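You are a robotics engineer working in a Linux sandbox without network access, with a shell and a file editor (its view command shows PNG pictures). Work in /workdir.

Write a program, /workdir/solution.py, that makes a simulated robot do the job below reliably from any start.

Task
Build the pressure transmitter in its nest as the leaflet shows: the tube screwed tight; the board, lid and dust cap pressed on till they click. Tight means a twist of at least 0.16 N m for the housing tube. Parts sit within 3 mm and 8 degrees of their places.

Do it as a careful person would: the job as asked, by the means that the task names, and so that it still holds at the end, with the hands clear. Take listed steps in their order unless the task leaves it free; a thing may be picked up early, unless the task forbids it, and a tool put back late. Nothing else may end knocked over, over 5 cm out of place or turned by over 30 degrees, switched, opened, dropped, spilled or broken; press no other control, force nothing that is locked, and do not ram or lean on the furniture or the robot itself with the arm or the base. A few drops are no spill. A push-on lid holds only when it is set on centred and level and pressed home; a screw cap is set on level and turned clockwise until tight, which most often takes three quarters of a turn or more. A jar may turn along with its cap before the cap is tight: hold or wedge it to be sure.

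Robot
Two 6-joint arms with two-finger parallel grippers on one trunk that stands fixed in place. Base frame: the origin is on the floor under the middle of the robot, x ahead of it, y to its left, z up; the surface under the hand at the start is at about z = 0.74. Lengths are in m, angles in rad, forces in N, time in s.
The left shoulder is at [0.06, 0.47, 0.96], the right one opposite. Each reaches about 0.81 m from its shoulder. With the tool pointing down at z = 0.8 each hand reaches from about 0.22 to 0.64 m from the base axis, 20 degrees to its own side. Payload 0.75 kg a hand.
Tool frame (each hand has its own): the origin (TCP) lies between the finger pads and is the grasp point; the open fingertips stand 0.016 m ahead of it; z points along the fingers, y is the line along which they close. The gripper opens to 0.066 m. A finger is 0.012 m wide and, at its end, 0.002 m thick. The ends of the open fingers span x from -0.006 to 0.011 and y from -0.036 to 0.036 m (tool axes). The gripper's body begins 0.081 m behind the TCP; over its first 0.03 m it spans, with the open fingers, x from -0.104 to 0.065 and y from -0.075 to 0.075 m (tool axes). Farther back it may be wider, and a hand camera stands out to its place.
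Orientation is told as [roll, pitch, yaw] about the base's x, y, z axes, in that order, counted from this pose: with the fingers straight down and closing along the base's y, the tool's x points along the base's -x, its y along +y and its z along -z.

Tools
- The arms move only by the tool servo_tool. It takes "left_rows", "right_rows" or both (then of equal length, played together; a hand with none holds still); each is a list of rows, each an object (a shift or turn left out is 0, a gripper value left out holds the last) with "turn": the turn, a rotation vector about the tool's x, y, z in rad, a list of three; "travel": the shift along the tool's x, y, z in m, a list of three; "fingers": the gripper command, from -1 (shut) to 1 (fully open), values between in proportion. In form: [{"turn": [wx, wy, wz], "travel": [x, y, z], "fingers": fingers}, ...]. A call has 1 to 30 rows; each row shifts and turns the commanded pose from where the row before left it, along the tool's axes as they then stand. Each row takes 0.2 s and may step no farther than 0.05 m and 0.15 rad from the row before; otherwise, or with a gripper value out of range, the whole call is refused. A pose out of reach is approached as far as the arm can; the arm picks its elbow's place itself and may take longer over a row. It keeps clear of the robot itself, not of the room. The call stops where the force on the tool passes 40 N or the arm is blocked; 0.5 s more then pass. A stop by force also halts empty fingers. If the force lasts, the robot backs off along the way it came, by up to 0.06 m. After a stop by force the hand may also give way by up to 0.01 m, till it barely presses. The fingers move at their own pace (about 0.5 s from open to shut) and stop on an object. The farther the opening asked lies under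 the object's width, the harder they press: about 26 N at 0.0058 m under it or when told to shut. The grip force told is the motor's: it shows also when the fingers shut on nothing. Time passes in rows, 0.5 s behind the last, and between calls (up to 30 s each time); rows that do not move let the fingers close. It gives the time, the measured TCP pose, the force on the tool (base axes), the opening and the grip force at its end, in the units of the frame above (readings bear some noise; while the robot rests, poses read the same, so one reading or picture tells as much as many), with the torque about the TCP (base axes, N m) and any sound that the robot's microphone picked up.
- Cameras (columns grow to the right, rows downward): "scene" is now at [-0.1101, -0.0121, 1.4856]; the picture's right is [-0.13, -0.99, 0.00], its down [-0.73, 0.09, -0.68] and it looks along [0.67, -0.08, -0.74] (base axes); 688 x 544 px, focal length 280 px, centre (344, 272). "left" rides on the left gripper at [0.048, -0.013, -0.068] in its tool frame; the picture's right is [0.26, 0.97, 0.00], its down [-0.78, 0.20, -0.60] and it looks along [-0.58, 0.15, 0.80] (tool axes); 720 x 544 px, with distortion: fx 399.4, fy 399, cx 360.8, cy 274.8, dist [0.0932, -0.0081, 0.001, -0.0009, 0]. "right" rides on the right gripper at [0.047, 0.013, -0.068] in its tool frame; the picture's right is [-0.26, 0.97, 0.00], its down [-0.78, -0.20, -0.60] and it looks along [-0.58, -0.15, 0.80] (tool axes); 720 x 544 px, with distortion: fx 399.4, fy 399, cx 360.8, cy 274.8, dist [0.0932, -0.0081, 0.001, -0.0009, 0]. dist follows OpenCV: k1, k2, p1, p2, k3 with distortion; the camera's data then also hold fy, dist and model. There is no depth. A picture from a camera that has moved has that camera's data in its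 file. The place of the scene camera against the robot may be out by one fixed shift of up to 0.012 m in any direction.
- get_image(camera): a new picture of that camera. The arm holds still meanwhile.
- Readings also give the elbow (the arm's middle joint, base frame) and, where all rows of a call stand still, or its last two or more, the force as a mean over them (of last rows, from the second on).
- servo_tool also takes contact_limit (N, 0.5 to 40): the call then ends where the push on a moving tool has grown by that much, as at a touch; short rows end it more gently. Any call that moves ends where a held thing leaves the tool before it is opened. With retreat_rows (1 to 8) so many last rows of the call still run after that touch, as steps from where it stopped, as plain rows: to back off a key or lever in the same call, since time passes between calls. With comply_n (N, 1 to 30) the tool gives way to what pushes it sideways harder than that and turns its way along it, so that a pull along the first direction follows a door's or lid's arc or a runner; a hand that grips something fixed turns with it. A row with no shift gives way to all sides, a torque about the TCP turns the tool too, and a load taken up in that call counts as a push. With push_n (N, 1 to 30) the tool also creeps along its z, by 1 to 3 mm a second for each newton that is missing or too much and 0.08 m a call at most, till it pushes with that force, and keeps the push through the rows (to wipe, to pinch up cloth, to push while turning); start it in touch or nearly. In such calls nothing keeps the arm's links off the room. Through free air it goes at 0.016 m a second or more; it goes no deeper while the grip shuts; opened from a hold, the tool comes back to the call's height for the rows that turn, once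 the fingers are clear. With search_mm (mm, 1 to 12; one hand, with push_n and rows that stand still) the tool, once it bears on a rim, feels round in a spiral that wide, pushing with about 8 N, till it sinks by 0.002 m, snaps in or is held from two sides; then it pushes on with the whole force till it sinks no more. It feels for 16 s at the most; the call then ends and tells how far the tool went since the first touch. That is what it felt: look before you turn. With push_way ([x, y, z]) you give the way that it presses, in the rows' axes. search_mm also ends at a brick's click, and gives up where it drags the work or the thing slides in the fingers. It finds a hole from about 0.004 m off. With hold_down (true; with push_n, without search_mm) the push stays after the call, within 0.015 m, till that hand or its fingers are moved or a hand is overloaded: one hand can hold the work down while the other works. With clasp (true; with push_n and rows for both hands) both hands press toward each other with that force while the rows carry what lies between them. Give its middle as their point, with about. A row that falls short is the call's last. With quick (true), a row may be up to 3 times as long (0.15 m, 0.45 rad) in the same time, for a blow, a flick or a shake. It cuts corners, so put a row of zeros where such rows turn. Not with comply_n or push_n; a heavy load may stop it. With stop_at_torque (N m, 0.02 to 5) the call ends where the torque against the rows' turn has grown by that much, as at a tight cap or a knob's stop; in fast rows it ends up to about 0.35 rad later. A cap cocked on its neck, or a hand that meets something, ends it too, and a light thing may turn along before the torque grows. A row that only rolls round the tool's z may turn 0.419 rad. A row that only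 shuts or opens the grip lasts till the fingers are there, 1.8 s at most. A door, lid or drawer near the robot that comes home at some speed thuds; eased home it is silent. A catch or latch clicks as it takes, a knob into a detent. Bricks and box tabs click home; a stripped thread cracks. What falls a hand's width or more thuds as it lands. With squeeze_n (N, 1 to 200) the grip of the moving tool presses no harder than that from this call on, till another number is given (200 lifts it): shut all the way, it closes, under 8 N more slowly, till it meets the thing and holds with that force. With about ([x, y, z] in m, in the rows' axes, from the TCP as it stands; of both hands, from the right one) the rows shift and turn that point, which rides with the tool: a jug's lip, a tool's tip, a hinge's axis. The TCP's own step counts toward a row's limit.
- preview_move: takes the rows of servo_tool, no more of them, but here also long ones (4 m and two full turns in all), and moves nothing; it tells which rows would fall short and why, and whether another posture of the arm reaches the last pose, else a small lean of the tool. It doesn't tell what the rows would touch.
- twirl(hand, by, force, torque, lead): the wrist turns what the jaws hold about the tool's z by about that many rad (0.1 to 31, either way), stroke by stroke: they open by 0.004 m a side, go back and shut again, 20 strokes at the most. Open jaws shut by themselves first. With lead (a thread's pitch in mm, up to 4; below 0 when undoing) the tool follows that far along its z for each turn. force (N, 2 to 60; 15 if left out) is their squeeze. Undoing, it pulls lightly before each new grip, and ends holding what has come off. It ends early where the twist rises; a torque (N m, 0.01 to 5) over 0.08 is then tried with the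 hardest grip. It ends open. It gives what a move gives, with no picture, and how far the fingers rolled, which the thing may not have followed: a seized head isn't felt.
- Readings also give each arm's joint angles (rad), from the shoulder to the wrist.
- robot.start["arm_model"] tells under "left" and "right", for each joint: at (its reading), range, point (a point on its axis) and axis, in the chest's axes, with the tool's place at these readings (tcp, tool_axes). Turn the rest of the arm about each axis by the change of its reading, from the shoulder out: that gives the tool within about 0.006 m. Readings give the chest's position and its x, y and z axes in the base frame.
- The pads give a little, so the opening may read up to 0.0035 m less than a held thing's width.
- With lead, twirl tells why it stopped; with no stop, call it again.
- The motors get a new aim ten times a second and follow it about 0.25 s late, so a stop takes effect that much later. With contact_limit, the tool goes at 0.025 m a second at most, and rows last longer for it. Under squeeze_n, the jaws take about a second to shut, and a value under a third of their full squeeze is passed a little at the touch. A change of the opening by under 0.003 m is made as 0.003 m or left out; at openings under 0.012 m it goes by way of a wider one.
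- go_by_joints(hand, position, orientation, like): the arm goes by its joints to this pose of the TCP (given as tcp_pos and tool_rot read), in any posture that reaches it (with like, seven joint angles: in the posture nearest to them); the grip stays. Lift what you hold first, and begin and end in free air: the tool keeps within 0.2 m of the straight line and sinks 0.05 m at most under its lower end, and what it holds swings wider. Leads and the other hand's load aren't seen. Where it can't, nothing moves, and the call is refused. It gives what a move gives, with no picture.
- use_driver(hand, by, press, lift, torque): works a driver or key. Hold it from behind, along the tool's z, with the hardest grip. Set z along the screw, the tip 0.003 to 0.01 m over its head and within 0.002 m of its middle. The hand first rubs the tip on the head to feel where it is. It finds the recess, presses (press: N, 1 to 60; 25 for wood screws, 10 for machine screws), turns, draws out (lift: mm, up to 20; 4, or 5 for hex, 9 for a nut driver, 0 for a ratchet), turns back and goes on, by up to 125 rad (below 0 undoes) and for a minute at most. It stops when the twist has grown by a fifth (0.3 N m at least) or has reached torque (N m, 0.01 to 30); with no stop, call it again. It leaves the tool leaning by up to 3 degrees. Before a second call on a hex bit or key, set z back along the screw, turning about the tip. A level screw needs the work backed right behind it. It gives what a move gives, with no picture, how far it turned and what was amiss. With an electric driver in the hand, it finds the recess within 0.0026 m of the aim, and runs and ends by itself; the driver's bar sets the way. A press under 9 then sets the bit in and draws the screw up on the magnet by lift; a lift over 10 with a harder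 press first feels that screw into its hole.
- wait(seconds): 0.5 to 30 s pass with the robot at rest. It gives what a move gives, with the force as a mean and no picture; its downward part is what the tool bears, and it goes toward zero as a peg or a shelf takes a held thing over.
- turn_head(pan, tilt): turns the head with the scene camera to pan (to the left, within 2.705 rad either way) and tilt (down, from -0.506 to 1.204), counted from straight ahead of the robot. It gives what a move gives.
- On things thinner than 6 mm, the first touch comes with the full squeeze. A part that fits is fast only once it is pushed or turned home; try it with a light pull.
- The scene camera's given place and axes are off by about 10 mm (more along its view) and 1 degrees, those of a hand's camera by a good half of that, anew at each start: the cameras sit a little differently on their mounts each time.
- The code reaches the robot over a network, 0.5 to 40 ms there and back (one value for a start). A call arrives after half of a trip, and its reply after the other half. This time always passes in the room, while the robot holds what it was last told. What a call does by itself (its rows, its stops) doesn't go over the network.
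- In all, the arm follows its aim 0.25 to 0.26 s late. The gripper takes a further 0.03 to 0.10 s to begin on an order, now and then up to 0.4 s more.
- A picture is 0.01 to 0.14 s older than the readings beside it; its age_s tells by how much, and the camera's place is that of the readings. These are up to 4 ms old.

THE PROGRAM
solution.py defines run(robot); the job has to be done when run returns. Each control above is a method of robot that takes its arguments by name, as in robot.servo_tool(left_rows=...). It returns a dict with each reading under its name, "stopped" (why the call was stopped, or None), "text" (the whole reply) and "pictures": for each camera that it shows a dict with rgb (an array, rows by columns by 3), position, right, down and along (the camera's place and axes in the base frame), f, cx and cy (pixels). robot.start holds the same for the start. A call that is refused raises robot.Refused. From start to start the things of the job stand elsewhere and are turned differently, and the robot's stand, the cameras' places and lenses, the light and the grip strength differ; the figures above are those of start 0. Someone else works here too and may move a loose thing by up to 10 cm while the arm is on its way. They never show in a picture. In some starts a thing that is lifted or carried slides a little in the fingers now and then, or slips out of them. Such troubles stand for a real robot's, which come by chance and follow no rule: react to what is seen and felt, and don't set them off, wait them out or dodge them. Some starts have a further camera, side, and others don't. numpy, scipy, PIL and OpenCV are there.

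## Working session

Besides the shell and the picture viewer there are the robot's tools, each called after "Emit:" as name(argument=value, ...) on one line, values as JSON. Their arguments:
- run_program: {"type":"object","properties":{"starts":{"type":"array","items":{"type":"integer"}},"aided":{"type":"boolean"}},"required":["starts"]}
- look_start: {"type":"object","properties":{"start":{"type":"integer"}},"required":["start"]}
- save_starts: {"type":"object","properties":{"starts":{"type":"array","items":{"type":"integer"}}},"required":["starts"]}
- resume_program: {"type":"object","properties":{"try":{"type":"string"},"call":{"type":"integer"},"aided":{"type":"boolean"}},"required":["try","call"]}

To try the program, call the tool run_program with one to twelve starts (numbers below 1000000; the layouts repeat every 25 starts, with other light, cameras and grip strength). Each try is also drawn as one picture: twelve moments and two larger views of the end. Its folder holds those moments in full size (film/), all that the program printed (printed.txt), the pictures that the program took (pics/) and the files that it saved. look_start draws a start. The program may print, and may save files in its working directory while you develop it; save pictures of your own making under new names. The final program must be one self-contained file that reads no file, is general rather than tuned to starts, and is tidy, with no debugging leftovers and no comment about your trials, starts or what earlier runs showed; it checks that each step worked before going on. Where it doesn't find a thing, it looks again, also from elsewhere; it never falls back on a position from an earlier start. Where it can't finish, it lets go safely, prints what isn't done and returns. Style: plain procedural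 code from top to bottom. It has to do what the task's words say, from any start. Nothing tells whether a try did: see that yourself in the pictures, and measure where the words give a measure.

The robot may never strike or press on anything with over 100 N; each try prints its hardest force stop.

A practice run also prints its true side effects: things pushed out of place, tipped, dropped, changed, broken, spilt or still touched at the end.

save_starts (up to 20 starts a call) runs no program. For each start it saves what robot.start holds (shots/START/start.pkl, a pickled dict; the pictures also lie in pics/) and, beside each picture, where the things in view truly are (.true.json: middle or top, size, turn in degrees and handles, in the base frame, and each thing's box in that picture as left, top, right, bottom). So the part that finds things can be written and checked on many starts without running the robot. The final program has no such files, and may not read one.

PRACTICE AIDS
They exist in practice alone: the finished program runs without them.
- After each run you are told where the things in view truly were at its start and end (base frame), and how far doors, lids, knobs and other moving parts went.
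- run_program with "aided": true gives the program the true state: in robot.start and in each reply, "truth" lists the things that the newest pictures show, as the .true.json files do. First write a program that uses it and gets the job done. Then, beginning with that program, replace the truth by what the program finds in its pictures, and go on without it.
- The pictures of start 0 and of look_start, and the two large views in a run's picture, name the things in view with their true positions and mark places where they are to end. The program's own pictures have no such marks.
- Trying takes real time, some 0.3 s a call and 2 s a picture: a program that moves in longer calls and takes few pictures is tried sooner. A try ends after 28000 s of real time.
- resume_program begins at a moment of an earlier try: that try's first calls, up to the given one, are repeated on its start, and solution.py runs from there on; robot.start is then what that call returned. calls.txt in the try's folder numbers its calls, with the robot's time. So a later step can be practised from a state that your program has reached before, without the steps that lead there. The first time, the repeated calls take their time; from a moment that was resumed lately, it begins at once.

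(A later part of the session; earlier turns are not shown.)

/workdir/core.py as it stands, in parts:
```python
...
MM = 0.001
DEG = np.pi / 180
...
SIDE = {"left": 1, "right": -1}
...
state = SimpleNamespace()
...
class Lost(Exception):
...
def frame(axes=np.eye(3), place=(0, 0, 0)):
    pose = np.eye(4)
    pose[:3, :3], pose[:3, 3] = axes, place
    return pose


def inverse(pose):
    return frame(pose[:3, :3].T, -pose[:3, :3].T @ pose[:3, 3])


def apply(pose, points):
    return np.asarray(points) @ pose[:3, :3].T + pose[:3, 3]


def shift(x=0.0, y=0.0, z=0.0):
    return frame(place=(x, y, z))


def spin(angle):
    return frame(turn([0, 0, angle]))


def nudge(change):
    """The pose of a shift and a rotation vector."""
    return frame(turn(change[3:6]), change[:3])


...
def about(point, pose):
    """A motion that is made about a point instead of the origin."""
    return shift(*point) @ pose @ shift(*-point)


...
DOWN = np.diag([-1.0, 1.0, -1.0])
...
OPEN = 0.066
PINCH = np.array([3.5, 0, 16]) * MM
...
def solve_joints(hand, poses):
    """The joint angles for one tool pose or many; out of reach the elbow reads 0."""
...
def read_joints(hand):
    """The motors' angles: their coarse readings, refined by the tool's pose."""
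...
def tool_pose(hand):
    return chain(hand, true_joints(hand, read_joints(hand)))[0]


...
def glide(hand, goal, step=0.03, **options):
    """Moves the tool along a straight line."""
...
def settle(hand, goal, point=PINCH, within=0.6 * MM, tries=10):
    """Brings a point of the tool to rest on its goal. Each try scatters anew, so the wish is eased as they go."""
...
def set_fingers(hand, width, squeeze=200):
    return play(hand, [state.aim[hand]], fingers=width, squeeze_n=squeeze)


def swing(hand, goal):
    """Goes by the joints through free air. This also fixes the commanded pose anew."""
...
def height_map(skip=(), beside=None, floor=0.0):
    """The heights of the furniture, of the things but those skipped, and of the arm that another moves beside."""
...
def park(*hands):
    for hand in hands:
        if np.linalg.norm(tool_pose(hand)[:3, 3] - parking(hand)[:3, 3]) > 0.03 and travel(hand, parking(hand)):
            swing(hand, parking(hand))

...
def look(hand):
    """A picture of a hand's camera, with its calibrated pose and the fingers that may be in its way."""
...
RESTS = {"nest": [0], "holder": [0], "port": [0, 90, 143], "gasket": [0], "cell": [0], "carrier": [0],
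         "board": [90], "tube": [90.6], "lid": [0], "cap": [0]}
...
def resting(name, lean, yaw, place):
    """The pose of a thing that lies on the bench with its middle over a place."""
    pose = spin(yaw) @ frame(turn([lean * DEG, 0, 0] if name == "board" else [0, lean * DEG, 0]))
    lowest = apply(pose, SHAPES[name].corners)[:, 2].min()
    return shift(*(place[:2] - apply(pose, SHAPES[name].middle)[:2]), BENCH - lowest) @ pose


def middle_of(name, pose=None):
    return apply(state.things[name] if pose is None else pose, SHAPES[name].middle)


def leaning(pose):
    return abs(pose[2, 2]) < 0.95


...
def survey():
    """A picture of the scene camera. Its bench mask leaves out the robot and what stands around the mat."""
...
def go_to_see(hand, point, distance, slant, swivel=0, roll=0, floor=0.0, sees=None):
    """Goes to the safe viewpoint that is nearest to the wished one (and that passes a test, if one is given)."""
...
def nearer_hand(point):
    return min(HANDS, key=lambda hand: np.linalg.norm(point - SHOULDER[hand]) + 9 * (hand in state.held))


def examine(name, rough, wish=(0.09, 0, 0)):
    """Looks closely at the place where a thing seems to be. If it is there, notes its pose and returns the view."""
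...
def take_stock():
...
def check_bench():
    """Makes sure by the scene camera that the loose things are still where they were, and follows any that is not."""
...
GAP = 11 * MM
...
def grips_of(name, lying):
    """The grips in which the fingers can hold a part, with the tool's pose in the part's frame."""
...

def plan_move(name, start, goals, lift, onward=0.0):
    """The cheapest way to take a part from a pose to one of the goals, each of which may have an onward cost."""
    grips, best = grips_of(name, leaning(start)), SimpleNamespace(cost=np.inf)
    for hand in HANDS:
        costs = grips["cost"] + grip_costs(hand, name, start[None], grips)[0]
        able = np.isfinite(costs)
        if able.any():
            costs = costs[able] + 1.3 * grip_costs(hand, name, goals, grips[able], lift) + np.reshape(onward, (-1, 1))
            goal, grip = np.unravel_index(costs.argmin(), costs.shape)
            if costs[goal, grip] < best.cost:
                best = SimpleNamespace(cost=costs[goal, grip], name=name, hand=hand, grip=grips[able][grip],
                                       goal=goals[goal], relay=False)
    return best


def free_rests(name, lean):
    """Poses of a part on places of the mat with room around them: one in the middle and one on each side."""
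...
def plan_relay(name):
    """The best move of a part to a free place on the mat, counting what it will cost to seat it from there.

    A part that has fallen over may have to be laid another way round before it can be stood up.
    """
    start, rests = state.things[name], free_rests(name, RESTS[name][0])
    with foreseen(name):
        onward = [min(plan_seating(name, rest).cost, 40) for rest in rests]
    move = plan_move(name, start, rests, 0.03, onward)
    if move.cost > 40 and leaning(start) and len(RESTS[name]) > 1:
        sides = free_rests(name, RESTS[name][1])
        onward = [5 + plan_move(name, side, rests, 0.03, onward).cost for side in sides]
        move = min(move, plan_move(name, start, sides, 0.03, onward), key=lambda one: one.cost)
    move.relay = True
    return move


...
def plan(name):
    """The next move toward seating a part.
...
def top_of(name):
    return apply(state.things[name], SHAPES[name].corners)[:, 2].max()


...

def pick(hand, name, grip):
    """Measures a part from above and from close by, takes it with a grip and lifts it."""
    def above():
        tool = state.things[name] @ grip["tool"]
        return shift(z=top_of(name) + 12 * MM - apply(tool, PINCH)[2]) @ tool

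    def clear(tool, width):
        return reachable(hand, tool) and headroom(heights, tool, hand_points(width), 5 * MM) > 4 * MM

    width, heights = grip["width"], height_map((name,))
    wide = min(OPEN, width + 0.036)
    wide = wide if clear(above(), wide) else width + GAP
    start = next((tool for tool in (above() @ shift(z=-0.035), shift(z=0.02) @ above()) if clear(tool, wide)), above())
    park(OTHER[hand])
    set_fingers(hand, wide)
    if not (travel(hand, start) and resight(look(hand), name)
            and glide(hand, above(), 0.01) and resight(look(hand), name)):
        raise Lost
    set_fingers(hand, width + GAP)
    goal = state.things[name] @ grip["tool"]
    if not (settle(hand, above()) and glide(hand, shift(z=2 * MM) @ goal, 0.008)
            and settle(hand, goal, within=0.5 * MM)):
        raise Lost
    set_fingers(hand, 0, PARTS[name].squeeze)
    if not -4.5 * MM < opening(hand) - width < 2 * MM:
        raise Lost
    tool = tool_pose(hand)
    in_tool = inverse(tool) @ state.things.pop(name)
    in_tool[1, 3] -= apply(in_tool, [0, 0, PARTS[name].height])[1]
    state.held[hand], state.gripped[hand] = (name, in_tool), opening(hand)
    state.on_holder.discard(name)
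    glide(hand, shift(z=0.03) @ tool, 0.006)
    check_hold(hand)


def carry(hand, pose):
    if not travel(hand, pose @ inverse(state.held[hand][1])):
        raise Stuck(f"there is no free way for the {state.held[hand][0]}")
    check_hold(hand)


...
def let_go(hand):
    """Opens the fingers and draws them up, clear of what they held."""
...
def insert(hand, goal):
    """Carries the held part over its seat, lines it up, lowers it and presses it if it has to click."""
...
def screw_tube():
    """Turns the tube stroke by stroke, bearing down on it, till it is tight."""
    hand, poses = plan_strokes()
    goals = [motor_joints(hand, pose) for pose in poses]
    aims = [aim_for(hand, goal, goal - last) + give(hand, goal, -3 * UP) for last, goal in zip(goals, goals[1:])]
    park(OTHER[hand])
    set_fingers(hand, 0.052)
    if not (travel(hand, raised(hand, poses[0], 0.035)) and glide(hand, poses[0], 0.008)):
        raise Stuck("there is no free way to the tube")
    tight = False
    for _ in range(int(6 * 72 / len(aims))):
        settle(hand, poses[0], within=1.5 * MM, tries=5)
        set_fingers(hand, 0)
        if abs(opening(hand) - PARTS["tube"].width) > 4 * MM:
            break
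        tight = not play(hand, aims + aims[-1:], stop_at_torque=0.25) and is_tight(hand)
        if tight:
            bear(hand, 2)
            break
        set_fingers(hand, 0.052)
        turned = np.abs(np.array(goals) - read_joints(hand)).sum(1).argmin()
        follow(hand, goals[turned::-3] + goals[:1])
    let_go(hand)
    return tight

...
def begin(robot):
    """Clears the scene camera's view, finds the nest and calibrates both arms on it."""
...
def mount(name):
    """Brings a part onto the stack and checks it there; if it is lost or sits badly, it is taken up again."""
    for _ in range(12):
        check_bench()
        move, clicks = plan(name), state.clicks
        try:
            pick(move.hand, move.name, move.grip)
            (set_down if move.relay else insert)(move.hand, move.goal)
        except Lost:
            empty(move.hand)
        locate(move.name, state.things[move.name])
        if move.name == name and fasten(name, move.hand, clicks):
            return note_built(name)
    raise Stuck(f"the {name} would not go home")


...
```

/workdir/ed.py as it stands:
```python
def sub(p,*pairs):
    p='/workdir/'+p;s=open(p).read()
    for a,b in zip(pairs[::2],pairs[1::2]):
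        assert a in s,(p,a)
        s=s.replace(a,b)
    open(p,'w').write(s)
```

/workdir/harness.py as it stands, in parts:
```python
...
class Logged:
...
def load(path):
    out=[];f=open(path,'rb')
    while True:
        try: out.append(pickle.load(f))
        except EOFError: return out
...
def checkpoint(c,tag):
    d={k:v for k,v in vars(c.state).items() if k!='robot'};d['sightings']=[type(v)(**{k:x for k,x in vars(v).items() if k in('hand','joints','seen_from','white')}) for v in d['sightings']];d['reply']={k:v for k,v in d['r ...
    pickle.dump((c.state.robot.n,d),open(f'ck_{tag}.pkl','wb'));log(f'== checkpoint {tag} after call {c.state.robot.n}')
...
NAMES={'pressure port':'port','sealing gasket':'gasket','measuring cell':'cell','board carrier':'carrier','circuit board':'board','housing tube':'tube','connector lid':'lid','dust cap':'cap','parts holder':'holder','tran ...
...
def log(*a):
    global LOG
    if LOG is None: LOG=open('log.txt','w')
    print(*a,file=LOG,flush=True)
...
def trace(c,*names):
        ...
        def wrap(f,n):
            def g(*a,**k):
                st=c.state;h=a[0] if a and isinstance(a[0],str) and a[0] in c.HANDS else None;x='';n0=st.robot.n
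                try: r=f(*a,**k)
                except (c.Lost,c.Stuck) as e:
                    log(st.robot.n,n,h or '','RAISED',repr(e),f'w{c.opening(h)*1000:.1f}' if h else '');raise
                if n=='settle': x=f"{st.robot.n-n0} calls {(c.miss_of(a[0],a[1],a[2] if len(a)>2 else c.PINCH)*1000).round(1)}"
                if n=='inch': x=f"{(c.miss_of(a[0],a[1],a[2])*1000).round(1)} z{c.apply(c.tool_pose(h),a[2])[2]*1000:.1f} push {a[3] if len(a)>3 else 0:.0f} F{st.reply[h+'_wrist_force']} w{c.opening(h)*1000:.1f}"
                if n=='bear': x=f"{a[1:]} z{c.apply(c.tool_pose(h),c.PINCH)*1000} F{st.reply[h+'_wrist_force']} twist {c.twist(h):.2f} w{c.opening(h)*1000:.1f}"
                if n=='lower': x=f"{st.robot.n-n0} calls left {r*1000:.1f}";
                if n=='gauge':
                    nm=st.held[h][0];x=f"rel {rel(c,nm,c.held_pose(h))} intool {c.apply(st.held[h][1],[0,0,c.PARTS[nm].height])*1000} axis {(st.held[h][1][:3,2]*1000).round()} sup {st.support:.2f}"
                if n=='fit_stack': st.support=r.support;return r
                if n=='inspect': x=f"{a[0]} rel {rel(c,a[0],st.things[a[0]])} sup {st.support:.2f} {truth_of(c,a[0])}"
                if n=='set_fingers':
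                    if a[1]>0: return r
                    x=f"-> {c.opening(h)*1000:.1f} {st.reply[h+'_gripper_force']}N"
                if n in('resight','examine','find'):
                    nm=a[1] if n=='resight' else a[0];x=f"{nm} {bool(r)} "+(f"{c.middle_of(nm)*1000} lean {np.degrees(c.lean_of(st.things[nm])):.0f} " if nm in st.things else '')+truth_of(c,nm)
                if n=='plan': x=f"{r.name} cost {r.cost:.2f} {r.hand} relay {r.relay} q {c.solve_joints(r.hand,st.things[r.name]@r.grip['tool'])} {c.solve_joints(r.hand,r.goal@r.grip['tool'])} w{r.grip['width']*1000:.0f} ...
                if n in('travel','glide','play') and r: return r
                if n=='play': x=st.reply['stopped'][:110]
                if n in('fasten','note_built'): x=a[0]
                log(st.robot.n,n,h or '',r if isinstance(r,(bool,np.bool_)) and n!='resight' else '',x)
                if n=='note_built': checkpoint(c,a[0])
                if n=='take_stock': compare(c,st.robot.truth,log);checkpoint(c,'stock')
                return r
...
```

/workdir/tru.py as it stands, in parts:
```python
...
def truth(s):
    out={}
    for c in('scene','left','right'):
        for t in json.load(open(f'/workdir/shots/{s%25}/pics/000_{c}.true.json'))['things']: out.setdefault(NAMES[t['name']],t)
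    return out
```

View /workdir/v/a.png

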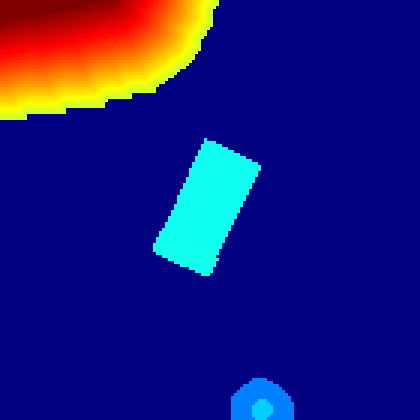

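```bash
cd /workdir && awk '$1>=515 && $1<=560' runs/039_start20/log.txt | cut -c1-190; python3 - <<'EOF'
import sys;sys.path.insert(0,'/workdir')
import harness as H,numpy as np
L=H.load('runs/039_start20/replies.pkl')
for i in range(524,532):
    n,k,r=L[i];print(i,n,r.get('right_joint angles'),r['text'][:150].replace('\n',' | '))
EOF
```

```text
516 inch right True [ 0.6  0.5  3.   1.2 -0.4 -2.2] z847.0 push 0 F[-12.0, -9.3, 0.1] w51.8
516 settle right True 1 calls [ 0.6  0.5  3.   1.2 -0.4 -2.2]
517 set_fingers right True -> 39.5 33.2N
521 inch right True [ 0.1  0.9  0.7 -1.6  1.7 -3.6] z849.3 push 0 F[-10.6, -10.2, 0.1] w52.2
521 settle right True 1 calls [ 0.1  0.9  0.7 -1.6  1.7 -3.6]
522 set_fingers right True -> 39.5 32.9N
526 inch right True [ 1.9  0.7  0.9 -1.2  0.1 -1.4] z849.1 push 0 F[-8.1, -7.0, 1.3] w52.5
527 inch right True [ 2.5  1.   3.2  3.8 -4.4 -3.7] z846.8 push 0 F[-10.7, -10.2, 0.2] w52.5
528 inch right True [ 1.3  2.4  3.6  9.6 -2.7  3.1] z846.4 push 0 F[-1.3, -1.5, 2.6] w52.5
529 inch right True [ 1.8  2.2  3.7  9.  -5.7  3.1] z846.3 push 0 F[-8.3, -7.0, 0.5] w52.5
530 inch right True [ 1.7  2.2  3.7  8.9 -5.6  3.2] z846.3 push 0 F[-7.6, -6.6, 0.4] w52.5
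530 settle right False 5 calls [ 1.7  2.2  3.7  8.9 -5.6  3.2]
531 set_fingers right True -> 38.8 33.2N
535 inch right True [  3.7   2.1   5.4   7.  -16.5  -3.9] z844.6 push 0 F[-9.6, -7.7, 1.1] w51.8
536 inch right True [ -3.1  -1.5  -8.9 -20.   24.6   0.8] z859.0 push 0 F[13.5, 11.9, -1.9] w51.8
537 inch right True [ 2.1  2.2  4.9  8.5 -8.1 -4.1] z845.1 push 0 F[-10.9, -10.5, 0.8] w51.8
538 inch right True [ 0.6  0.7 -5.  -4.1  3.1 -5.1] z855.0 push 0 F[6.6, 4.8, -4.0] w51.8
538 settle right False 4 calls [ 0.6  0.7 -5.  -4.1  3.1 -5.1]
539 set_fingers right True -> 39.2 32.7N
543 inch right True [ 3.2  3.4  3.5  7.8 -7.2 -0.9] z846.5 push 0 F[-10.7, -9.6, 0.6] w52.2
544 inch right True [ 3.1  3.3  5.3  9.2 -8.7 -1.1] z844.7 push 0 F[-11.2, -9.9, -0.2] w52.2
545 inch right True [  3.6   2.9   6.2   8.6 -13.6  -1.5] z843.8 push 0 F[-11.1, -9.3, -0.2] w52.2
546 inch right True [ 2.2  1.8  5.2  3.2 -5.  -3.4] z844.8 push 0 F[5.4, 5.2, -2.3] w52.2
547 inch right True [  3.1   2.6   6.8   9.6 -13.3  -0.9] z843.2 push 0 F[-11.6, -9.6, -0.5] w52.2
547 settle right False 5 calls [  3.1   2.6   6.8   9.6 -13.3  -0.9]
548 set_fingers right True -> 39.5 32.7N
552 inch right True [ 3.3  3.   5.   7.8 -9.2 -5.6] z845.0 push 0 F[-1.2, -1.4, 1.7] w51.8
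553 inch right True [  3.5   2.7   5.4   6.7 -11.9  -1.7] z844.6 push 0 F[-2.6, -0.3, 2.3] w51.8
554 inch right True [ 2.9  3.6  6.2 11.2 -9.6 -2.2] z843.8 push 0 F[-10.5, -9.3, 0.6] w51.8
555 inch right True [  3.4   3.4   6.5  11.1 -13.4  -2.8] z843.5 push 0 F[-10.9, -9.4, 0.3] w51.8
556 inch right True [ 1.   0.6  3.7 -1.7 -2.5 -2.3] z846.3 push 0 F[-1.8, -0.2, -2.3] w51.8
556 settle right True 5 calls [ 1.   0.6  3.7 -1.7 -2.5 -2.3]
557 set_fingers right True -> 39.5 33.2N
558 play right False stopped in row 7 (right hand): the torque grew by the amount asked; the commanded pose is now the measured one
559 bear right True (4, 0.44999999999999996) z[498.66 -10.19 846.81] F[2.1, 1.4, 5.9] twist 0.17 w38.8
560 bear right True (4, 0.44999999999999996) z[498.25 -10.54 846.78] F[8.9, 9.1, 5.8] twist 0.33 w38.8
560 is_tight right True 
524 servo_tool [0.904, 0.864, 0.0, 0.934, -0.323, 0.958, 0.796] clock: 793.2 | left_tcp_pos: [0.2953, 0.4573, 1.0007] | left_tool_rot: [0.051, 0.025, -0.167] | left_wrist_force: [0.2, 0.0, -0.9] | left_mean force: [-0.18, 
525 servo_tool [0.728, 0.859, 0.0, 0.939, 0.34, 0.956, -0.716] clock: 796.0 | left_tcp_pos: [0.2953, 0.4573, 1.0007] | left_tool_rot: [0.051, 0.025, -0.167] | left_wrist_force: [0.4, 0.1, -0.2] | left_torque: [-0.01, -0.0
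526 servo_tool [0.73, 0.862, 0.0, 0.937, 0.346, 0.958, -0.717] clock: 796.9 | left_tcp_pos: [0.2953, 0.4573, 1.0007] | left_tool_rot: [0.051, 0.025, -0.167] | left_wrist_force: [0.7, 1.0, -0.1] | left_torque: [0.01, -0.03
527 servo_tool [0.73, 0.867, 0.0, 0.932, 0.344, 0.965, -0.717] clock: 797.9 | left_tcp_pos: [0.2953, 0.4573, 1.0007] | left_tool_rot: [0.051, 0.025, -0.167] | left_wrist_force: [0.1, 0.1, 0.5] | left_torque: [0.01, 0.03, 
528 servo_tool [0.73, 0.867, 0.0, 0.93, 0.335, 0.965, -0.707] clock: 798.8 | left_tcp_pos: [0.2953, 0.4573, 1.0007] | left_tool_rot: [0.051, 0.025, -0.167] | left_wrist_force: [0.4, 0.9, -1.1] | left_torque: [-0.01, 0.02
529 servo_tool [0.73, 0.869, 0.0, 0.93, 0.337, 0.967, -0.707] clock: 799.7 | left_tcp_pos: [0.2953, 0.4573, 1.0007] | left_tool_rot: [0.051, 0.025, -0.167] | left_wrist_force: [0.2, 0.7, -0.8] | left_torque: [0.01, 0.0, 
530 servo_tool [0.73, 0.869, 0.0, 0.93, 0.337, 0.967, -0.707] clock: 800.7 | left_tcp_pos: [0.2953, 0.4573, 1.0007] | left_tool_rot: [0.051, 0.025, -0.167] | left_wrist_force: [-0.8, 0.0, -0.3] | left_torque: [0.01, -0.0
531 servo_tool [0.724, 0.871, 0.0, 0.927, 0.347, 0.97, -0.716] clock: 802.1 | left_tcp_pos: [0.2953, 0.4573, 1.0007] | left_tool_rot: [0.051, 0.025, -0.167] | left_wrist_force: [-0.6, 0.4, -0.3] | left_mean force: [-0.26,
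```

```bash
cd /workdir && for d in runs/039*; do echo $d; grep "torque grew\|is_tight\|screw_tube\|line_up\|HEARD\|press_with\|inspect\|play .* False" $d/log.txt | awk '{ $2=substr($2,1,8); print}' | cut -c1-105 | grep -v "line_up .* True" | tail -n +1 | awk '{printf "   %s\n",$0}' | grep -v "inspect \(port\|cell\|carrier\)" ; done | head -90
```

```text
runs/039_start14
   160 inspect True port rel [ 0.1 0. -0.5 -0.4 3.4 -1.4] sup 0.78 TRUE [500 50 777] yaw -90.0 tilt 0
   199 inspect True gasket rel [-0.1 -0.1 0.1 4.1 -1.5 -0. ] sup 1.00 TRUE [500 50 797] yaw -91.0 tilt 0
   248 inspect True cell rel [ 0.3 -0.3 0.2 2.1 2.8 0. ] sup 1.00 TRUE [501 50 807] yaw -46.0 tilt 0
   294 inspect True carrier rel [-0.4 0.7 -0.3 5.5 -0.2 -0.4] sup 0.91 TRUE [500 49 819] yaw 90.0 tilt 0
   339 HEARD snap
   347 inspect True board rel [ -0. -0.4 0.2 -20.3 1.9 -7. ] sup 0.77 TRUE [500 49 836] yaw -90.0 tilt 0
   428 inspect True tube rel [-0.3 0.1 4.4 -2. -1.3 0. ] sup 0.88 TRUE [500 50 830] yaw -144.0 tilt 0
   499 play left False stopped in row 4 (left hand): the torque grew by the amount asked; the commanded pose
   501 is_tight left True
   504 screw_tu True
   509 inspect True tube rel [ 0.1 0.2 -0.2 -3.4 2.6 0. ] sup 0.90 TRUE [500 50 825] yaw -156.0 tilt 0
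   554 HEARD snap
   562 inspect True lid rel [ -0. -0. 0.2 1.8 -10.6 0. ] sup 0.94 TRUE [500 50 873] yaw -80.0 tilt 0
   610 HEARD snap
   618 inspect True cap rel [ 0. 0. 0.5 11.2 -22.7 0.1] sup 0.94 TRUE [500 50 883] yaw -86.0 tilt 0
runs/039_start2
   83 HEARD thud
   153 inspect True port rel [-0.1 -0.1 -0.4 3. 2.6 4. ] sup 0.78 TRUE [500 99 777] yaw 30.0 tilt 0
   192 inspect True gasket rel [-0.3 -0.2 -0.1 1.6 1.8 -0. ] sup 0.99 TRUE [500 100 797] yaw -90.0 tilt 0
   238 inspect True cell rel [-0.1 -0.2 0.5 5.8 1.7 0. ] sup 0.93 TRUE [500 99 807] yaw -92.0 tilt 0
   290 inspect True carrier rel [ 0. -0.5 -0.2 7. -3.6 9.2] sup 0.90 TRUE [501 99 819] yaw 91.0 tilt 0
   327 HEARD snap
   335 inspect True board rel [ 0.1 -0.6 0.3 -21.5 -5.4 -0.4] sup 0.75 TRUE [501 99 836] yaw -88.0 tilt 0
runs/039_start20
   165 inspect True port rel [ 0.3 -0.3 -0.5 -0.3 -1.2 6.9] sup 0.75 TRUE [500 0 777] yaw 150.0 tilt 0
   210 inspect True gasket rel [-0.4 -0.2 0.1 8.8 1.1 0. ] sup 0.98 TRUE [499 0 797] yaw -60.0 tilt 0
   257 inspect True cell rel [-0.1 0.2 0.3 -0.1 1.3 0. ] sup 1.00 TRUE [500 0 807] yaw 99.0 tilt 0
   306 inspect True carrier rel [-0.4 -0.3 -0.3 6.9 -1.8 -2.9] sup 0.87 TRUE [500 -1 819] yaw 89.0 tilt 0
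   346 HEARD snap
   354 inspect True board rel [-0. -0. 0.5 2.3 2.9 2.6] sup 0.78 TRUE [500 -1 836] yaw -90.0 tilt 0
   441 inspect True tube rel [-0. 0.1 4.5 -0.1 -1.4 0. ] sup 0.84 TRUE [500 0 830] yaw -180.0 tilt 0
   558 play right False stopped in row 7 (right hand): the torque grew by the amount asked; the commanded po
   560 is_tight right True
   563 screw_tu True
   568 inspect True tube rel [-0. -0.1 0.1 2.1 0.5 0. ] sup 0.84 TRUE [500 0 825] yaw 179.0 tilt 0
   623 HEARD snap
   631 inspect True lid rel [ 0. 0.1 0.1 6.3 -7.4 0. ] sup 0.94 TRUE [500 0 873] yaw -61.0 tilt 0
   685 HEARD snap
   693 inspect True cap rel [ 0.1 0. 0.2 -4.3 -15.4 0. ] sup 0.92 TRUE [500 0 883] yaw -88.0 tilt 0
runs/039_start5
   135 inspect True port rel [ 0. -0.2 -0.4 0.5 6. 0.6] sup 0.80 TRUE [450 50 777] yaw 30.0 tilt 0
   173 inspect True gasket rel [ 0. -0.3 0. 4.6 2.7 -0. ] sup 1.00 TRUE [450 49 797] yaw -90.0 tilt 0
   218 inspect True cell rel [0.2 0.1 0.2 5.7 1.9 0. ] sup 0.99 TRUE [451 49 807] yaw -171.0 tilt 0
   266 inspect True carrier rel [-0.3 -0.1 -0.3 11.2 0.6 2.6] sup 0.87 TRUE [451 49 819] yaw 90.0 tilt 0
   312 HEARD snap
   320 inspect True board rel [ -0.1 -0.4 0.3 -14.4 3.6 -2.9] sup 0.76 TRUE [451 49 836] yaw -90.0 tilt 0
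   395 inspect True tube rel [ 0. 0.2 4.4 -0.3 0.6 0. ] sup 0.85 TRUE [450 50 830] yaw -105.0 tilt 0
   449 play left False stopped in row 3 (left hand): the torque grew by the amount asked; the commanded pose
   452 is_tight left True
   455 screw_tu True
   460 inspect True tube rel [-0.1 -0.1 0.1 -0.8 -1. 0. ] sup 0.89 TRUE [450 50 825] yaw -106.0 tilt 0
   506 HEARD snap
   514 inspect True lid rel [-0.2 0.1 0.1 2.5 2.4 0. ] sup 0.95 TRUE [450 50 873] yaw -50.0 tilt 0
   560 inspect True cap rel [ 0.1 -0.2 1.4 -9.2 -17.2 0.1] sup 0.94 TRUE [450 50 885] yaw 19.0 tilt 0
   581 HEARD snap
   583 press_wi right
   588 inspect True cap rel [ 0.2 -0.1 0.2 -14.7 -24.5 0.2] sup 0.97 TRUE [450 50 883] yaw 20.0 tilt 0
runs/039_start6
   190 inspect True port rel [ 0.2 0.1 -0.4 1.7 1.4 -2.2] sup 0.79 TRUE [450 50 777] yaw 90.0 tilt 0
   234 inspect True gasket rel [-0.4 -0.1 -0.1 3.5 -3.7 0. ] sup 1.00 TRUE [450 50 797] yaw -90.0 tilt 0
   277 inspect True cell rel [ 0.4 -0.1 0.2 2.3 1.8 0. ] sup 1.00 TRUE [450 50 807] yaw 80.0 tilt 0
   326 inspect True carrier rel [-0.4 -0.2 -0.3 13.9 0.7 -9.2] sup 0.90 TRUE [451 49 819] yaw -91.0 tilt 0
   368 HEARD snap
   376 inspect True board rel [ 0.1 -0.3 0.3 -16.3 -5.9 -1.9] sup 0.69 TRUE [451 49 836] yaw -90.0 tilt 0
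   477 inspect True tube rel [-0.2 -0. 4.4 -1.8 1.3 0. ] sup 0.85 TRUE [450 49 830] yaw -139.0 tilt 0
   523 play left False stopped in row 25 (left hand): the torque grew by the amount asked; the commanded pos
   526 is_tight left True
   529 screw_tu True
   534 inspect True tube rel [-0.2 -0.1 0.2 0.1 2.6 -0. ] sup 0.85 TRUE [450 50 825] yaw -136.0 tilt 0
   585 HEARD snap
   593 inspect True lid rel [-0.1 0.2 0.1 0.1 1.9 0. ] sup 0.92 TRUE [450 50 873] yaw -116.0 tilt 0
   637 HEARD snap
   645 inspect True cap rel [ -0. -0. 0.3 -3.3 -17.1 0.1] sup 0.90 TRUE [450 50 883] yaw -57.0 tilt 0
runs/039_start8
   226 inspect True port rel [ 0.2 0.4 -0.4 1.2 1.3 -13.5] sup 0.73 TRUE [450 0 777] yaw 149.0 tilt 0
   267 inspect True gasket rel [-0.1 -0.1 -0. -0.3 -4.1 0. ] sup 1.00 TRUE [450 0 797] yaw -44.0 tilt 0
   320 inspect True cell rel [0.1 0.5 0.3 1.6 0.4 0. ] sup 0.99 TRUE [451 0 807] yaw 35.0 tilt 0
   365 inspect True carrier rel [ 0.2 -0.2 -0.4 7.4 -0.3 -1.8] sup 0.89 TRUE [451 0 819] yaw -90.0 tilt 0
   411 HEARD snap
   419 inspect True board rel [ 0.1 -0.3 0.2 -15.1 0.8 -7. ] sup 0.72 TRUE [451 0 836] yaw -90.0 tilt 0
   498 inspect True tube rel [-0.3 0.1 4.6 0.2 3.9 0. ] sup 0.87 TRUE [450 0 830] yaw 166.0 tilt 0
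   567 play right False stopped in row 4 (right hand): the torque grew by the amount asked; the commanded po
   568 is_tight right True
   571 screw_tu True
   576 inspect True tube rel [ 0. -0.4 0.2 -5.9 3.3 0. ] sup 0.89 TRUE [450 0 825] yaw 164.0 tilt 0
   616 HEARD snap
   624 inspect True lid rel [-0.1 -0. 0. 4. 4.5 0. ] sup 0.94 TRUE [450 0 873] yaw -165.0 tilt 0
   692 inspect True cap rel [ 0. -0.2 1.4 -11. -18.6 0.1] sup 0.88 TRUE [450 0 885] yaw -154.0 tilt 0
   705 HEARD snap
```

```bash
cd /workdir && cat > t16.py <<'EOF'
import sys,harness as H,numpy as np,core as c
from core import *
run,hand,a,b=sys.argv[1],sys.argv[2],int(sys.argv[3]),int(sys.argv[4])
L=H.load(f'runs/{run}/replies.pkl');cmd=None
for i,(n,k,r) in enumerate(L[:b]):
    if isinstance(r,str): continue
    if n=='go_by_joints' and k['hand']==hand:
        cmd=frame(Rotation.from_euler('xyz',k['orientation']).as_matrix()@DOWN,k['position']);last=i
    if n=='servo_tool' and hand+'_rows' in k and cmd is not None:
        for row in k[hand+'_rows']: cmd=cmd@nudge(np.r_[row['travel'],row['turn']])
        state.reply=r
        if i>=a and (len(k[hand+'_rows'])>3 or len(sys.argv)>5): print(i,last,len(k[hand+'_rows']),'tq' if 'stop_at_torque' in k else '  ',((read_joints(hand)-solve_joints(hand,cmd))*1000).round(),r['stopped'],'reach' if 'reach' in r['text'] else '')
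EOF
python3 t16.py 039_start20 right 441 560
```

```text
445 358 11    [-1. 14. -5. -6.  4.  2.] None 
446 358 7    [-3. 13. -5. -5.  6. -1.] None 
450 358 13 tq [-4. -0. 11.  1. -7. -5.] None 
452 358 11    [ 0. 17.  8. -8.  2.  5.] None 
457 358 13 tq [ -4.  -2.  16.   1. -10.  -3.] None 
459 358 11    [ 1. 16. 17. -6. -4. -1.] None 
461 358 13 tq [-2.  3. -2. -1.  7. -3.] None 
463 358 11    [-1. 19. 11. -6.  1. -0.] None 
466 358 13 tq [-5.  1. 12.  4. -8. -6.] None 
468 358 11    [ 0. 16. 18. -5. -7. -1.] None 
470 358 13 tq [ -3.  -9.  26.  -4. -20.  -5.] None 
472 358 12    [-3. 19. 15. -8. -6.  1.] None 
475 358 13 tq [ -4.  -0.  18.   3. -15.  -3.] None 
477 358 12    [-0. 13. 23. -8. -9. -1.] None 
480 358 13 tq [ -4.  -4.  23.  -1. -18. -10.] None 
482 358 12    [ 0. 16. 20. -6. -6. -1.] None 
484 358 13 tq [ -4.  -6.  18.   1. -11.  -1.] None 
486 358 11    [-2. 16. 20. -2. -8. -4.] None 
489 358 13 tq [ -3.  -5.  31.  -3. -24.   8.] None 
491 358 11    [-1. 12. 18. -9. -3.  2.] None 
494 358 13 tq [ -4. -11.  35.   1. -24.   1.] None 
496 358 11    [ -2.  11.  30.  -0. -13.  -8.] None 
499 358 13 tq [ -3.  -9.  33.  -6. -24.   1.] None 
501 358 11    [ -3.   9.  35.  -6. -14.  -3.] None 
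506 358 13 tq [ -2.  -4.  26.  -3. -17.  -1.] None 
508 358 11    [ -2.   9.  27.  -3. -10.  -3.] None 
513 358 13 tq [ -3. -10.  33.  -4. -23.   2.] None 
515 358 11    [ -0.  10.  28.  -2. -10.  -6.] None 
518 358 13 tq [ -3.  -9.  38.  -1. -26.   4.] None 
520 358 11    [-3. 10. 26.  2. -7. -7.] None 
523 358 13 tq [ -4.  -8.  30.  -1. -21.   6.] None 
525 358 11    [ -2.   9.  35.  -4. -18.  -6.] None 
532 358 13 tq [ -2. -13.  48.  -1. -34.   6.] None 
534 358 11    [ -1.  11.  35.  -7. -16.  -0.] None 
540 358 13 tq [ -4. -21.  39.  -8. -31.  -8.] None 
542 358 12    [ -2.   4.  44.   3. -20. -12.] None 
549 358 13 tq [  1.  -6.  42.  -1. -21. -15.] None 
551 358 11    [ -3.   6.  39.  -2. -15.  -8.] None 
558 358 13 tq [ -89.  -85.  181.  319. -189. -766.] stopped in row 7 (right hand): the torque grew by the amount asked; the commanded pose is now the measured one 
```

```bash
cd /workdir && python3 t16.py 039_start14 left 428 499 | grep -v tq | cut -c1-60; python3 t16.py 039_start6 left 477 523 | grep -v tq | cut -c1-60;  python3 - <<'EOF'
import sys;sys.path.insert(0,'/workdir')
import harness as H
L=H.load('runs/039_start20/replies.pkl')
print(L[489][2]['text']);print(L[488][2]['text'][-400:])
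EOF
```

```text
432 349 19    [ -2.  19. -12.  -5.   8.   3.] None 
433 349 7    [-2.  7.  4. -4.  2.  2.] None 
438 349 15    [  1.  20.   3. -10.   5.   8.] None 
443 349 15    [ 1. 20.  4. -7.  7.  6.] None 
448 349 15    [ 0. 14. 22. -4. -5. -1.] None 
452 349 15    [-0. 21. -8. -7. 13.  5.] None 
458 349 15    [-1. 17. 13. -5. -5. -1.] None 
463 349 15    [-2. 17.  5. -4.  5.  5.] None 
468 349 15    [ 1. 17. -1. -9. 10.  9.] None 
473 349 15    [-2. 15.  5. -8.  8.  6.] None 
479 349 15    [-2. 14.  6. -8.  7.  7.] None 
484 349 15    [-1. 17.  7. -9.  1.  6.] None 
489 349 15    [-4. 20. -0. -8. 11.  6.] None 
494 349 15    [-6. 10. 19. -5. -1.  3.] None 
481 378 18    [ 0.  8. 17. -0. -3. -0.] None 
482 378 8    [ 1.  2. 11. -2. -1.  4.] None 
487 378 19    [ 3. 21.  2. -7.  8.  9.] None 
491 378 19    [ 1. 23.  5. -5.  1.  4.] None 
495 378 19    [ 3. 19.  8. -2. -5. -0.] None 
501 378 19    [ 1. 20.  9. -0.  4.  3.] None 
505 378 19    [ 1. 21.  9. -3. -4.  5.] None 
510 378 19    [ 1. 19. -3. -1.  9.  2.] None 
515 378 19    [  3.  26. -11.  -4.  10.   8.] None 
520 378 19    [-0. 25. -9.  0. 10. -2.] None 
clock: 731.0
left_tcp_pos: [0.2953, 0.4572, 1.0006]
left_tool_rot: [0.051, 0.025, -0.166]
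left_wrist_force: [0.5, -0.8, -0.2]
left_torque: [0.0, 0.0, 0.02]
left_opening: 0.0661
left_gripper_force: 0.0
left_joint angles: [0.098, -0.374, 0.0, 2.149, -0.052, 1.388, -0.059]
left_elbow: [0.006, 0.4751, 1.2612]
right_tcp_pos: [0.4943, -0.0017, 0.8635]
right_tool_rot: [0.037, -0.485, 0.234]
right_wrist_force: [-6.3, -8.9, 2.7]
right_torque: [0.4, -0.05, 0.11]
right_opening: 0.0395
right_gripper_force: 32.9
right_joint angles: [0.904, 0.867, 0.0, 0.934, -0.325, 0.953, 0.798]
right_elbow: [0.2248, -0.2602, 1.109]
right joints allow a turn about the tool's z of: [2.269, -3.84]
chest position: [0.0, 0.0001, 0.9597]
chest axes: [[1.0, 0.0, 0.0], [0.0, 1.0, 0.0], [0.0, 0.0, 1.0]]
head pan, tilt: [-0.002, 0.949]
, -3.85, 2.0]
right_torque: [-0.2, 0.29, 0.12]
right_opening: 0.0395
right_gripper_force: 33.2
right_joint angles: [0.728, 0.874, 0.0, 0.916, 0.344, 0.972, -0.717]
right_elbow: [0.2601, -0.291, 1.1071]
right joints allow a turn about the tool's z of: [3.665, -2.269]
chest position: [0.0, 0.0001, 0.9597]
chest axes: [[1.0, 0.0, 0.0], [0.0, 1.0, 0.0], [0.0, 0.0, 1.0]]
head pan, tilt: [-0.002, 0.949]
```

```bash
cd /workdir && python3 - <<'EOF'
import sys;sys.path.insert(0,'/workdir')
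import harness as H,numpy as np
L=H.load('runs/039_start20/replies.pkl')
for i,(n,k,r) in enumerate(L):
    if n=='go_by_joints' and i>3:
        h=k['hand'];p=L[i-1][2];print(i,round(r['clock']-p['clock'],1),((np.array(r[h+'_tcp_pos'])-p[h+'_tcp_pos'])*1000).round(1),end='; ')
EOF
```

```text
24 0.8 [-0.4  0.1  0. ]; 44 0.7 [-0.7  0.2 -0.9]; 54 0.7 [0.  1.  0.1]; 64 0.7 [ 0.  -0.1  0. ]; 103 0.7 [0.  0.  0.1]; 167 0.8 [0. 0. 0.]; 169 0.7 [ 0.  -0.1  0. ]; 212 0.8 [-0.1  0.5  0. ]; 214 0.7 [-0.5 -0.1 -0.5]; 259 0.7 [-0.3  0.  -0.3]; 261 0.7 [-0.1 -0.2  0. ]; 308 0.7 [-0.3  0.1 -0.3]; 310 0.8 [-0.2  0.   0.1]; 356 0.8 [-0.9  0.9 -0.5]; 358 0.8 [-0.1 -0.1  0. ]; 443 0.7 [-0.3  0.1 -0.3]; 570 0.8 [0. 0. 0.]; 572 0.8 [-1.9 -0.2 -0.2]; 633 0.7 [-0.8  0.2 -0.9]; 635 0.7 [0. 0. 0.]; 695 0.7 [-0.1  0.1 -0.1]; 697 0.7 [0.  0.  0.1]; 
```

```bash
cd /workdir && python3 - <<'EOF'
from ed import sub
sub('src/85_screw.py','''        settle(hand, poses[0], within=1.5 * MM, tries=5)
''','''        swing(hand, poses[0])
        settle(hand, poses[0], within=1.5 * MM, tries=5)
''')
sub('src/70_plan.py','''def plan_move(name, start, goals, lift, onward=0.0):
    """The cheapest way to take a part from a pose to one of the goals, each of which may have an onward cost."""
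    grips, best = grips_of(name, leaning(start)), SimpleNamespace(cost=np.inf)
''','''def skewed(name, pose, skew):
    return about(middle_of(name, pose), spin(skew)) @ pose


def plan_move(name, start, goals, lift, onward=0.0, skew=0.0):
    """The cheapest way to take a part from a pose to one of the goals, each of which may have an onward cost.

    With a skew, the fingers come down askew and turn the part by that much as they shut.
    """
    start = skewed(name, start, skew)
    grips, best = grips_of(name, leaning(start)), SimpleNamespace(cost=np.inf)
''','goal=goals[goal], relay=False)','goal=goals[goal], skew=skew, relay=False)',
'''    move = plan_move(name, start, rests, 0.03, onward)
    if move.cost > 40 and leaning(start) and len(RESTS[name]) > 1:
        sides = free_rests(name, RESTS[name][1])
        onward = [5 + plan_move(name, side, rests, 0.03, onward).cost for side in sides]
        move = min(move, plan_move(name, start, sides, 0.03, onward), key=lambda one: one.cost)
    move.relay = True
    return move
''','''    moves = [plan_move(name, start, rests, 0.03, onward)]
    if moves[0].cost > 40 and len(RESTS[name]) > 1:
        sides = free_rests(name, RESTS[name][1])
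        rests, onward = np.r_[rests, sides], onward + [5 + plan_move(name, side, rests, 0.03, onward).cost for side in sides]
        moves.append(plan_move(name, start, rests, 0.03, onward))
    if np.isinf(moves[-1].cost) and leaning(start):
        moves = [plan_move(name, start, rests, 0.03, onward, skew * DEG) for skew in (-20, 20)]
    move = min(moves, key=lambda one: one.cost)
    move.relay = True
    return move
''')
sub('src/80_handle.py','''def pick(hand, name, grip):
    """Measures a part from above and from close by, takes it with a grip and lifts it."""
    def above():
        tool = state.things[name] @ grip["tool"]
        return shift(z=top_of(name) + 12 * MM - apply(tool, PINCH)[2]) @ tool
''','''def pick(move):
    """Measures a part from above and from close by, takes it with the move's grip and lifts it."""
    def around():
        return skewed(name, state.things[name], move.skew) @ move.grip["tool"]

    def above():
        return shift(z=top_of(name) + 12 * MM - apply(around(), PINCH)[2]) @ around()
''','''    width, heights = grip["width"], height_map((name,))
    wide = min(OPEN, width + 0.036)
    wide = wide if clear(above(), wide) else width + GAP
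''','''    hand, name, width = move.hand, move.name, move.grip["width"]
    heights, wide, ready = height_map((name,)), min(OPEN, width + 0.036), OPEN if move.skew else width + GAP
    wide = wide if clear(above(), wide) else ready
''','''    set_fingers(hand, width + GAP)
    goal = state.things[name] @ grip["tool"]
    if not (settle(hand, above()) and glide(hand, shift(z=2 * MM) @ goal, 0.008)
            and settle(hand, goal, within=0.5 * MM)):
''','''    set_fingers(hand, ready)
    if not (settle(hand, above()) and glide(hand, shift(z=2 * MM) @ around(), 0.008)
            and settle(hand, around(), within=0.5 * MM)):
''','in_tool = inverse(tool) @ state.things.pop(name)','in_tool = inverse(tool) @ skewed(name, state.things.pop(name), move.skew)')
sub('src/90_run.py','pick(move.hand, move.name, move.grip)','pick(move)')
sub('harness.py',"h=a[0] if a and isinstance(a[0],str) and a[0] in c.HANDS else None","h=a[0] if a and isinstance(a[0],str) and a[0] in c.HANDS else a[0].hand if n=='pick' else None","w{r.grip['width']*1000:.0f}","w{r.grip['width']*1000:.0f} skew {r.skew:.2f}")
EOF
python3 build.py; python3 - <<'EOF'
import sys;sys.path.insert(0,'/workdir')
import pickle,t3
from core import *
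n,d=pickle.load(open('runs/039_start2/ck_board.pkl','rb'));vars(state).update(d)
m=plan('tube');print(m.cost,m.skew,m.hand,solve_joints(m.hand,skewed('tube',state.things['tube'],m.skew)@m.grip['tool']),m.grip['cost']);print(t3.go('tube'))
EOF
cat > drop.py <<'EOF'
import sys; sys.path.insert(0,'/workdir')
import core as c, harness as H, numpy as np, pickle, traceback
from core import *
def slim(v): return {k:x for k,x in vars(v).items() if k in('rgb','pose','focal','centre','dist','fingers','hand','tool','width')}
def run(robot):
    r=H.Logged(robot);c.begin(r);c.take_stock();H.checkpoint(c,'begin');out=[];rng=np.random.default_rng()
    for name in ('cap','lid','carrier','cell','board','gasket'):
      for rep in range(3):
        try:
            check_bench()
            rests=free_rests(name,0)[:12];move=plan_move(name,state.things[name],rests,0.08)
            if np.isinf(move.cost): H.log(name,'no move');break
            pick(move);h=move.hand;carry(h,shift(-0.03,0.02*SIDE[h],0.08)@move.goal)
            state.held.pop(h);glide(h,shift(0.07,-0.04*SIDE[h],0.01)@tool_pose(h),fingers=state.gripped[h]+0.004 if name!='board' else 0.006);robot.wait(seconds=2)
            set_fingers(h,OPEN);park(h);r.truth.clear();sv=survey();T={H.NAMES.get(k):t for k,t in r.truth.items()}
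            t=T.get(name);H.log(name,'dropped from',(move.goal[:3,3]*1000).round(),'->',t and (t['centre'],t['tilt'],t['yaw']))
            if not t: break
            point=np.array(t['centre'])+[0.006,0,0];hand=nearer_hand(point)
            if t['tilt']>10:
                for wish in ((0.09,0,0),(0.05,10,40)):
                    if go_to_see(hand,point,*wish,floor=0.04): out.append((name,point,slim(look(hand)),T))
                out.append((name,point,slim(sv),T))
                state.things[name]=resting(name,t['tilt'],0,point);c.LOOSE=tuple(n for n in c.LOOSE if n!=name);break
            if not examine(name,resting(name,0,0,point)): H.log('not recognised');c.LOOSE=tuple(n for n in c.LOOSE if n!=name);break
        except (Lost,Stuck): H.log(name,traceback.format_exc()[-300:]);[let_go(h) for h in list(state.held)];break
    pickle.dump((None,out),open('views.pkl','wb'));H.log('END')
EOF
cp drop.py solution.py
```

```text
24.049532027024767 0.3490658503988659 right [ 0.52  1.14  0.74 -0.17  0.7   0.8 ] 3.0
tube :r24(w40)[tilt 15]>relay91 :r9
```

Emit:
run_program(starts=[10,11,13,15,16,17], aided=true)

```text
start 10: the program ran to its end; ended at 648 s after 358 calls; force stops 0; side effects: none; picture: runs/040_start10/film.png
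truly, at the start (base frame, m): pressure port middle [0.56, 0.168, 0.766], turned -15.0 degrees; sealing gasket middle [0.471, 0.292, 0.772], turned -66.0 degrees; measuring cell middle [0.376, 0.083, 0.747], turned -26.0 degrees; board carrier middle [0.586, 0.069, 0.752], turned 56.0 degrees; circuit board middle [0.486, 0.261, 0.781], turned -66.0 degrees; housing tube middle [0.587, -0.163, 0.761], turned -130.0 degrees; connector lid middle [0.36, 0.144, 0.754], turned -175.0 degrees; dust cap middle [0.355, -0.178, 0.748], turned -100.0 degrees; parts holder middle [0.467, 0.302, 0.757], turned -66.0 degrees
truly, at the end (base frame, m): pressure port middle [0.56, 0.168, 0.766], turned -15.0 degrees; sealing gasket middle [0.249, -0.071, 0.742], turned -91.0 degrees; board carrier middle [0.346, -0.008, 0.751], turned 61.0 degrees; circuit board middle [0.33, 0.08, 0.741], turned -136.0 degrees; housing tube middle [0.587, -0.163, 0.761], turned -130.0 degrees; connector lid middle [0.362, -0.099, 0.755], turned -176.0 degrees; dust cap middle [0.404, 0.053, 0.748], turned 26.0 degrees; parts holder middle [0.466, 0.302, 0.757], turned -66.0 degrees

start 11: the program ran to its end; ended at 605 s after 349 calls; force stops 0; side effects: none; picture: runs/040_start11/film.png
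truly, at the start (base frame, m): pressure port middle [0.565, 0.261, 0.766], turned 16.0 degrees; sealing gasket middle [0.351, 0.114, 0.772], turned -72.0 degrees; measuring cell middle [0.442, 0.204, 0.747], turned 30.0 degrees; board carrier middle [0.529, 0.104, 0.752], turned 68.0 degrees; circuit board middle [0.362, 0.081, 0.781], turned -72.0 degrees; housing tube middle [0.368, -0.139, 0.761], turned 114.0 degrees; connector lid middle [0.39, -0.034, 0.754], turned -28.0 degrees; dust cap middle [0.578, -0.101, 0.748], turned 148.0 degrees; parts holder middle [0.348, 0.124, 0.757], turned -72.0 degrees; transmitter leaflet middle [0.733, 0.124, 0.873], turned -86.0 degrees
truly, at the end (base frame, m): pressure port middle [0.565, 0.261, 0.766], turned 16.0 degrees; sealing gasket middle [0.354, 0.112, 0.772], turned -76.0 degrees; measuring cell middle [0.41, -0.101, 0.747], turned -151.0 degrees; board carrier middle [0.379, -0.03, 0.751], turned 21.0 degrees; circuit board middle [0.26, 0.024, 0.741], turned 23.0 degrees; housing tube middle [0.368, -0.139, 0.761], turned 114.0 degrees; connector lid middle [0.314, -0.056, 0.755], turned -53.0 degrees; dust cap middle [0.275, -0.026, 0.749], turned -88.0 degrees; parts holder middle [0.35, 0.122, 0.757], turned -71.0 degrees; transmitter leaflet middle [0.733, 0.124, 0.873], turned -86.0 degrees

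start 13: the program ran to its end; ended at 693 s after 407 calls; force stops 0; side effects: none; picture: runs/040_start13/film.png
truly, at the start (base frame, m): pressure port middle [0.463, -0.098, 0.766], turned 123.0 degrees; sealing gasket middle [0.512, 0.231, 0.772], turned -113.0 degrees; measuring cell middle [0.543, 0.109, 0.747], turned -1.0 degrees; board carrier middle [0.422, 0.131, 0.752], turned 180.0 degrees; circuit board middle [0.498, 0.199, 0.781], turned -113.0 degrees; housing tube middle [0.372, -0.063, 0.761], turned 108.0 degrees; connector lid middle [0.588, -0.16, 0.754], turned 118.0 degrees; dust cap middle [0.592, -0.021, 0.748], turned -72.0 degrees; parts holder middle [0.516, 0.24, 0.757], turned -113.0 degrees
truly, at the end (base frame, m): pressure port middle [0.463, -0.098, 0.766], turned 123.0 degrees; sealing gasket middle [0.268, -0.114, 0.742], turned -174.0 degrees; measuring cell middle [0.268, 0.065, 0.747], turned -49.0 degrees; board carrier middle [0.338, 0.143, 0.751], turned -171.0 degrees; circuit board middle [0.413, 0.107, 0.752], turned -58.0 degrees; housing tube middle [0.372, -0.063, 0.761], turned 108.0 degrees; connector lid middle [0.234, -0.017, 0.755], turned 117.0 degrees; dust cap middle [0.347, 0.029, 0.749], turned -92.0 degrees; parts holder middle [0.517, 0.239, 0.757], turned -112.0 degrees

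start 15: the program ran to its end; ended at 675 s after 394 calls; force stops 0; side effects: none; picture: runs/040_start15/film.png
truly, at the start (base frame, m): pressure port middle [0.489, 0.321, 0.766], turned 135.0 degrees; sealing gasket middle [0.366, 0.199, 0.772], turned -88.0 degrees; measuring cell middle [0.518, 0.108, 0.747], turned -119.0 degrees; board carrier middle [0.515, -0.118, 0.752], turned 88.0 degrees; circuit board middle [0.367, 0.164, 0.781], turned -88.0 degrees; housing tube middle [0.411, -0.291, 0.761], turned 136.0 degrees; connector lid middle [0.494, 0.183, 0.754], turned 149.0 degrees; dust cap middle [0.431, -0.18, 0.748], turned -2.0 degrees; parts holder middle [0.366, 0.209, 0.757], turned -88.0 degrees
truly, at the end (base frame, m):

start 16: the program ran to its end; ended at 668 s after 389 calls; force stops 0; side effects: none; picture: runs/040_start16/film.png
truly, at the start (base frame, m): pressure port middle [0.571, -0.173, 0.766], turned -157.0 degrees; sealing gasket middle [0.354, 0.075, 0.772], turned -83.0 degrees; measuring cell middle [0.57, 0.122, 0.747], turned 149.0 degrees; board carrier middle [0.454, 0.102, 0.752], turned -54.0 degrees; circuit board middle [0.359, 0.04, 0.781], turned -83.0 degrees; housing tube middle [0.606, -0.301, 0.761], turned 165.0 degrees; connector lid middle [0.356, -0.185, 0.754], turned -57.0 degrees; dust cap middle [0.344, -0.066, 0.748], turned -40.0 degrees; parts holder middle [0.353, 0.085, 0.757], turned -83.0 degrees; transmitter leaflet middle [0.749, -0.009, 0.873], turned -97.0 degrees
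truly, at the end (base frame, m):

start 17: the program ran to its end; ended at 842 s after 488 calls; force stops 0; side effects: tx seal is still touched; picture: runs/040_start17/film.png
truly, at the start (base frame, m): pressure port middle [0.361, 0.093, 0.766], turned 148.0 degrees; sealing gasket middle [0.436, 0.138, 0.772], turned -90.0 degrees; measuring cell middle [0.351, -0.153, 0.747], turned -167.0 degrees; board carrier middle [0.371, 0.018, 0.752], turned -91.0 degrees; circuit board middle [0.436, 0.103, 0.781], turned -90.0 degrees; housing tube middle [0.508, -0.144, 0.761], turned -146.0 degrees; connector lid middle [0.467, -0.243, 0.754], turned 19.0 degrees; dust cap middle [0.53, -0.042, 0.748], turned 138.0 degrees; parts holder middle [0.436, 0.148, 0.757], turned -90.0 degrees
truly, at the end (base frame, m): pressure port middle [0.361, 0.093, 0.766], turned 148.0 degrees; sealing gasket middle [0.24, -0.091, 0.742], turned 24.0 degrees; measuring cell middle [0.324, -0.059, 0.747], turned 163.0 degrees; board carrier middle [0.315, 0.022, 0.752], turned -90.0 degrees; circuit board middle [0.301, -0.205, 0.741], turned -94.0 degrees; housing tube middle [0.508, -0.144, 0.761], turned -146.0 degrees; connector lid middle [0.249, 0.012, 0.755], turned 139.0 degrees; dust cap middle [0.285, -0.1, 0.749], turned 14.0 degrees; parts holder middle [0.436, 0.147, 0.757], turned -90.0 degrees
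```

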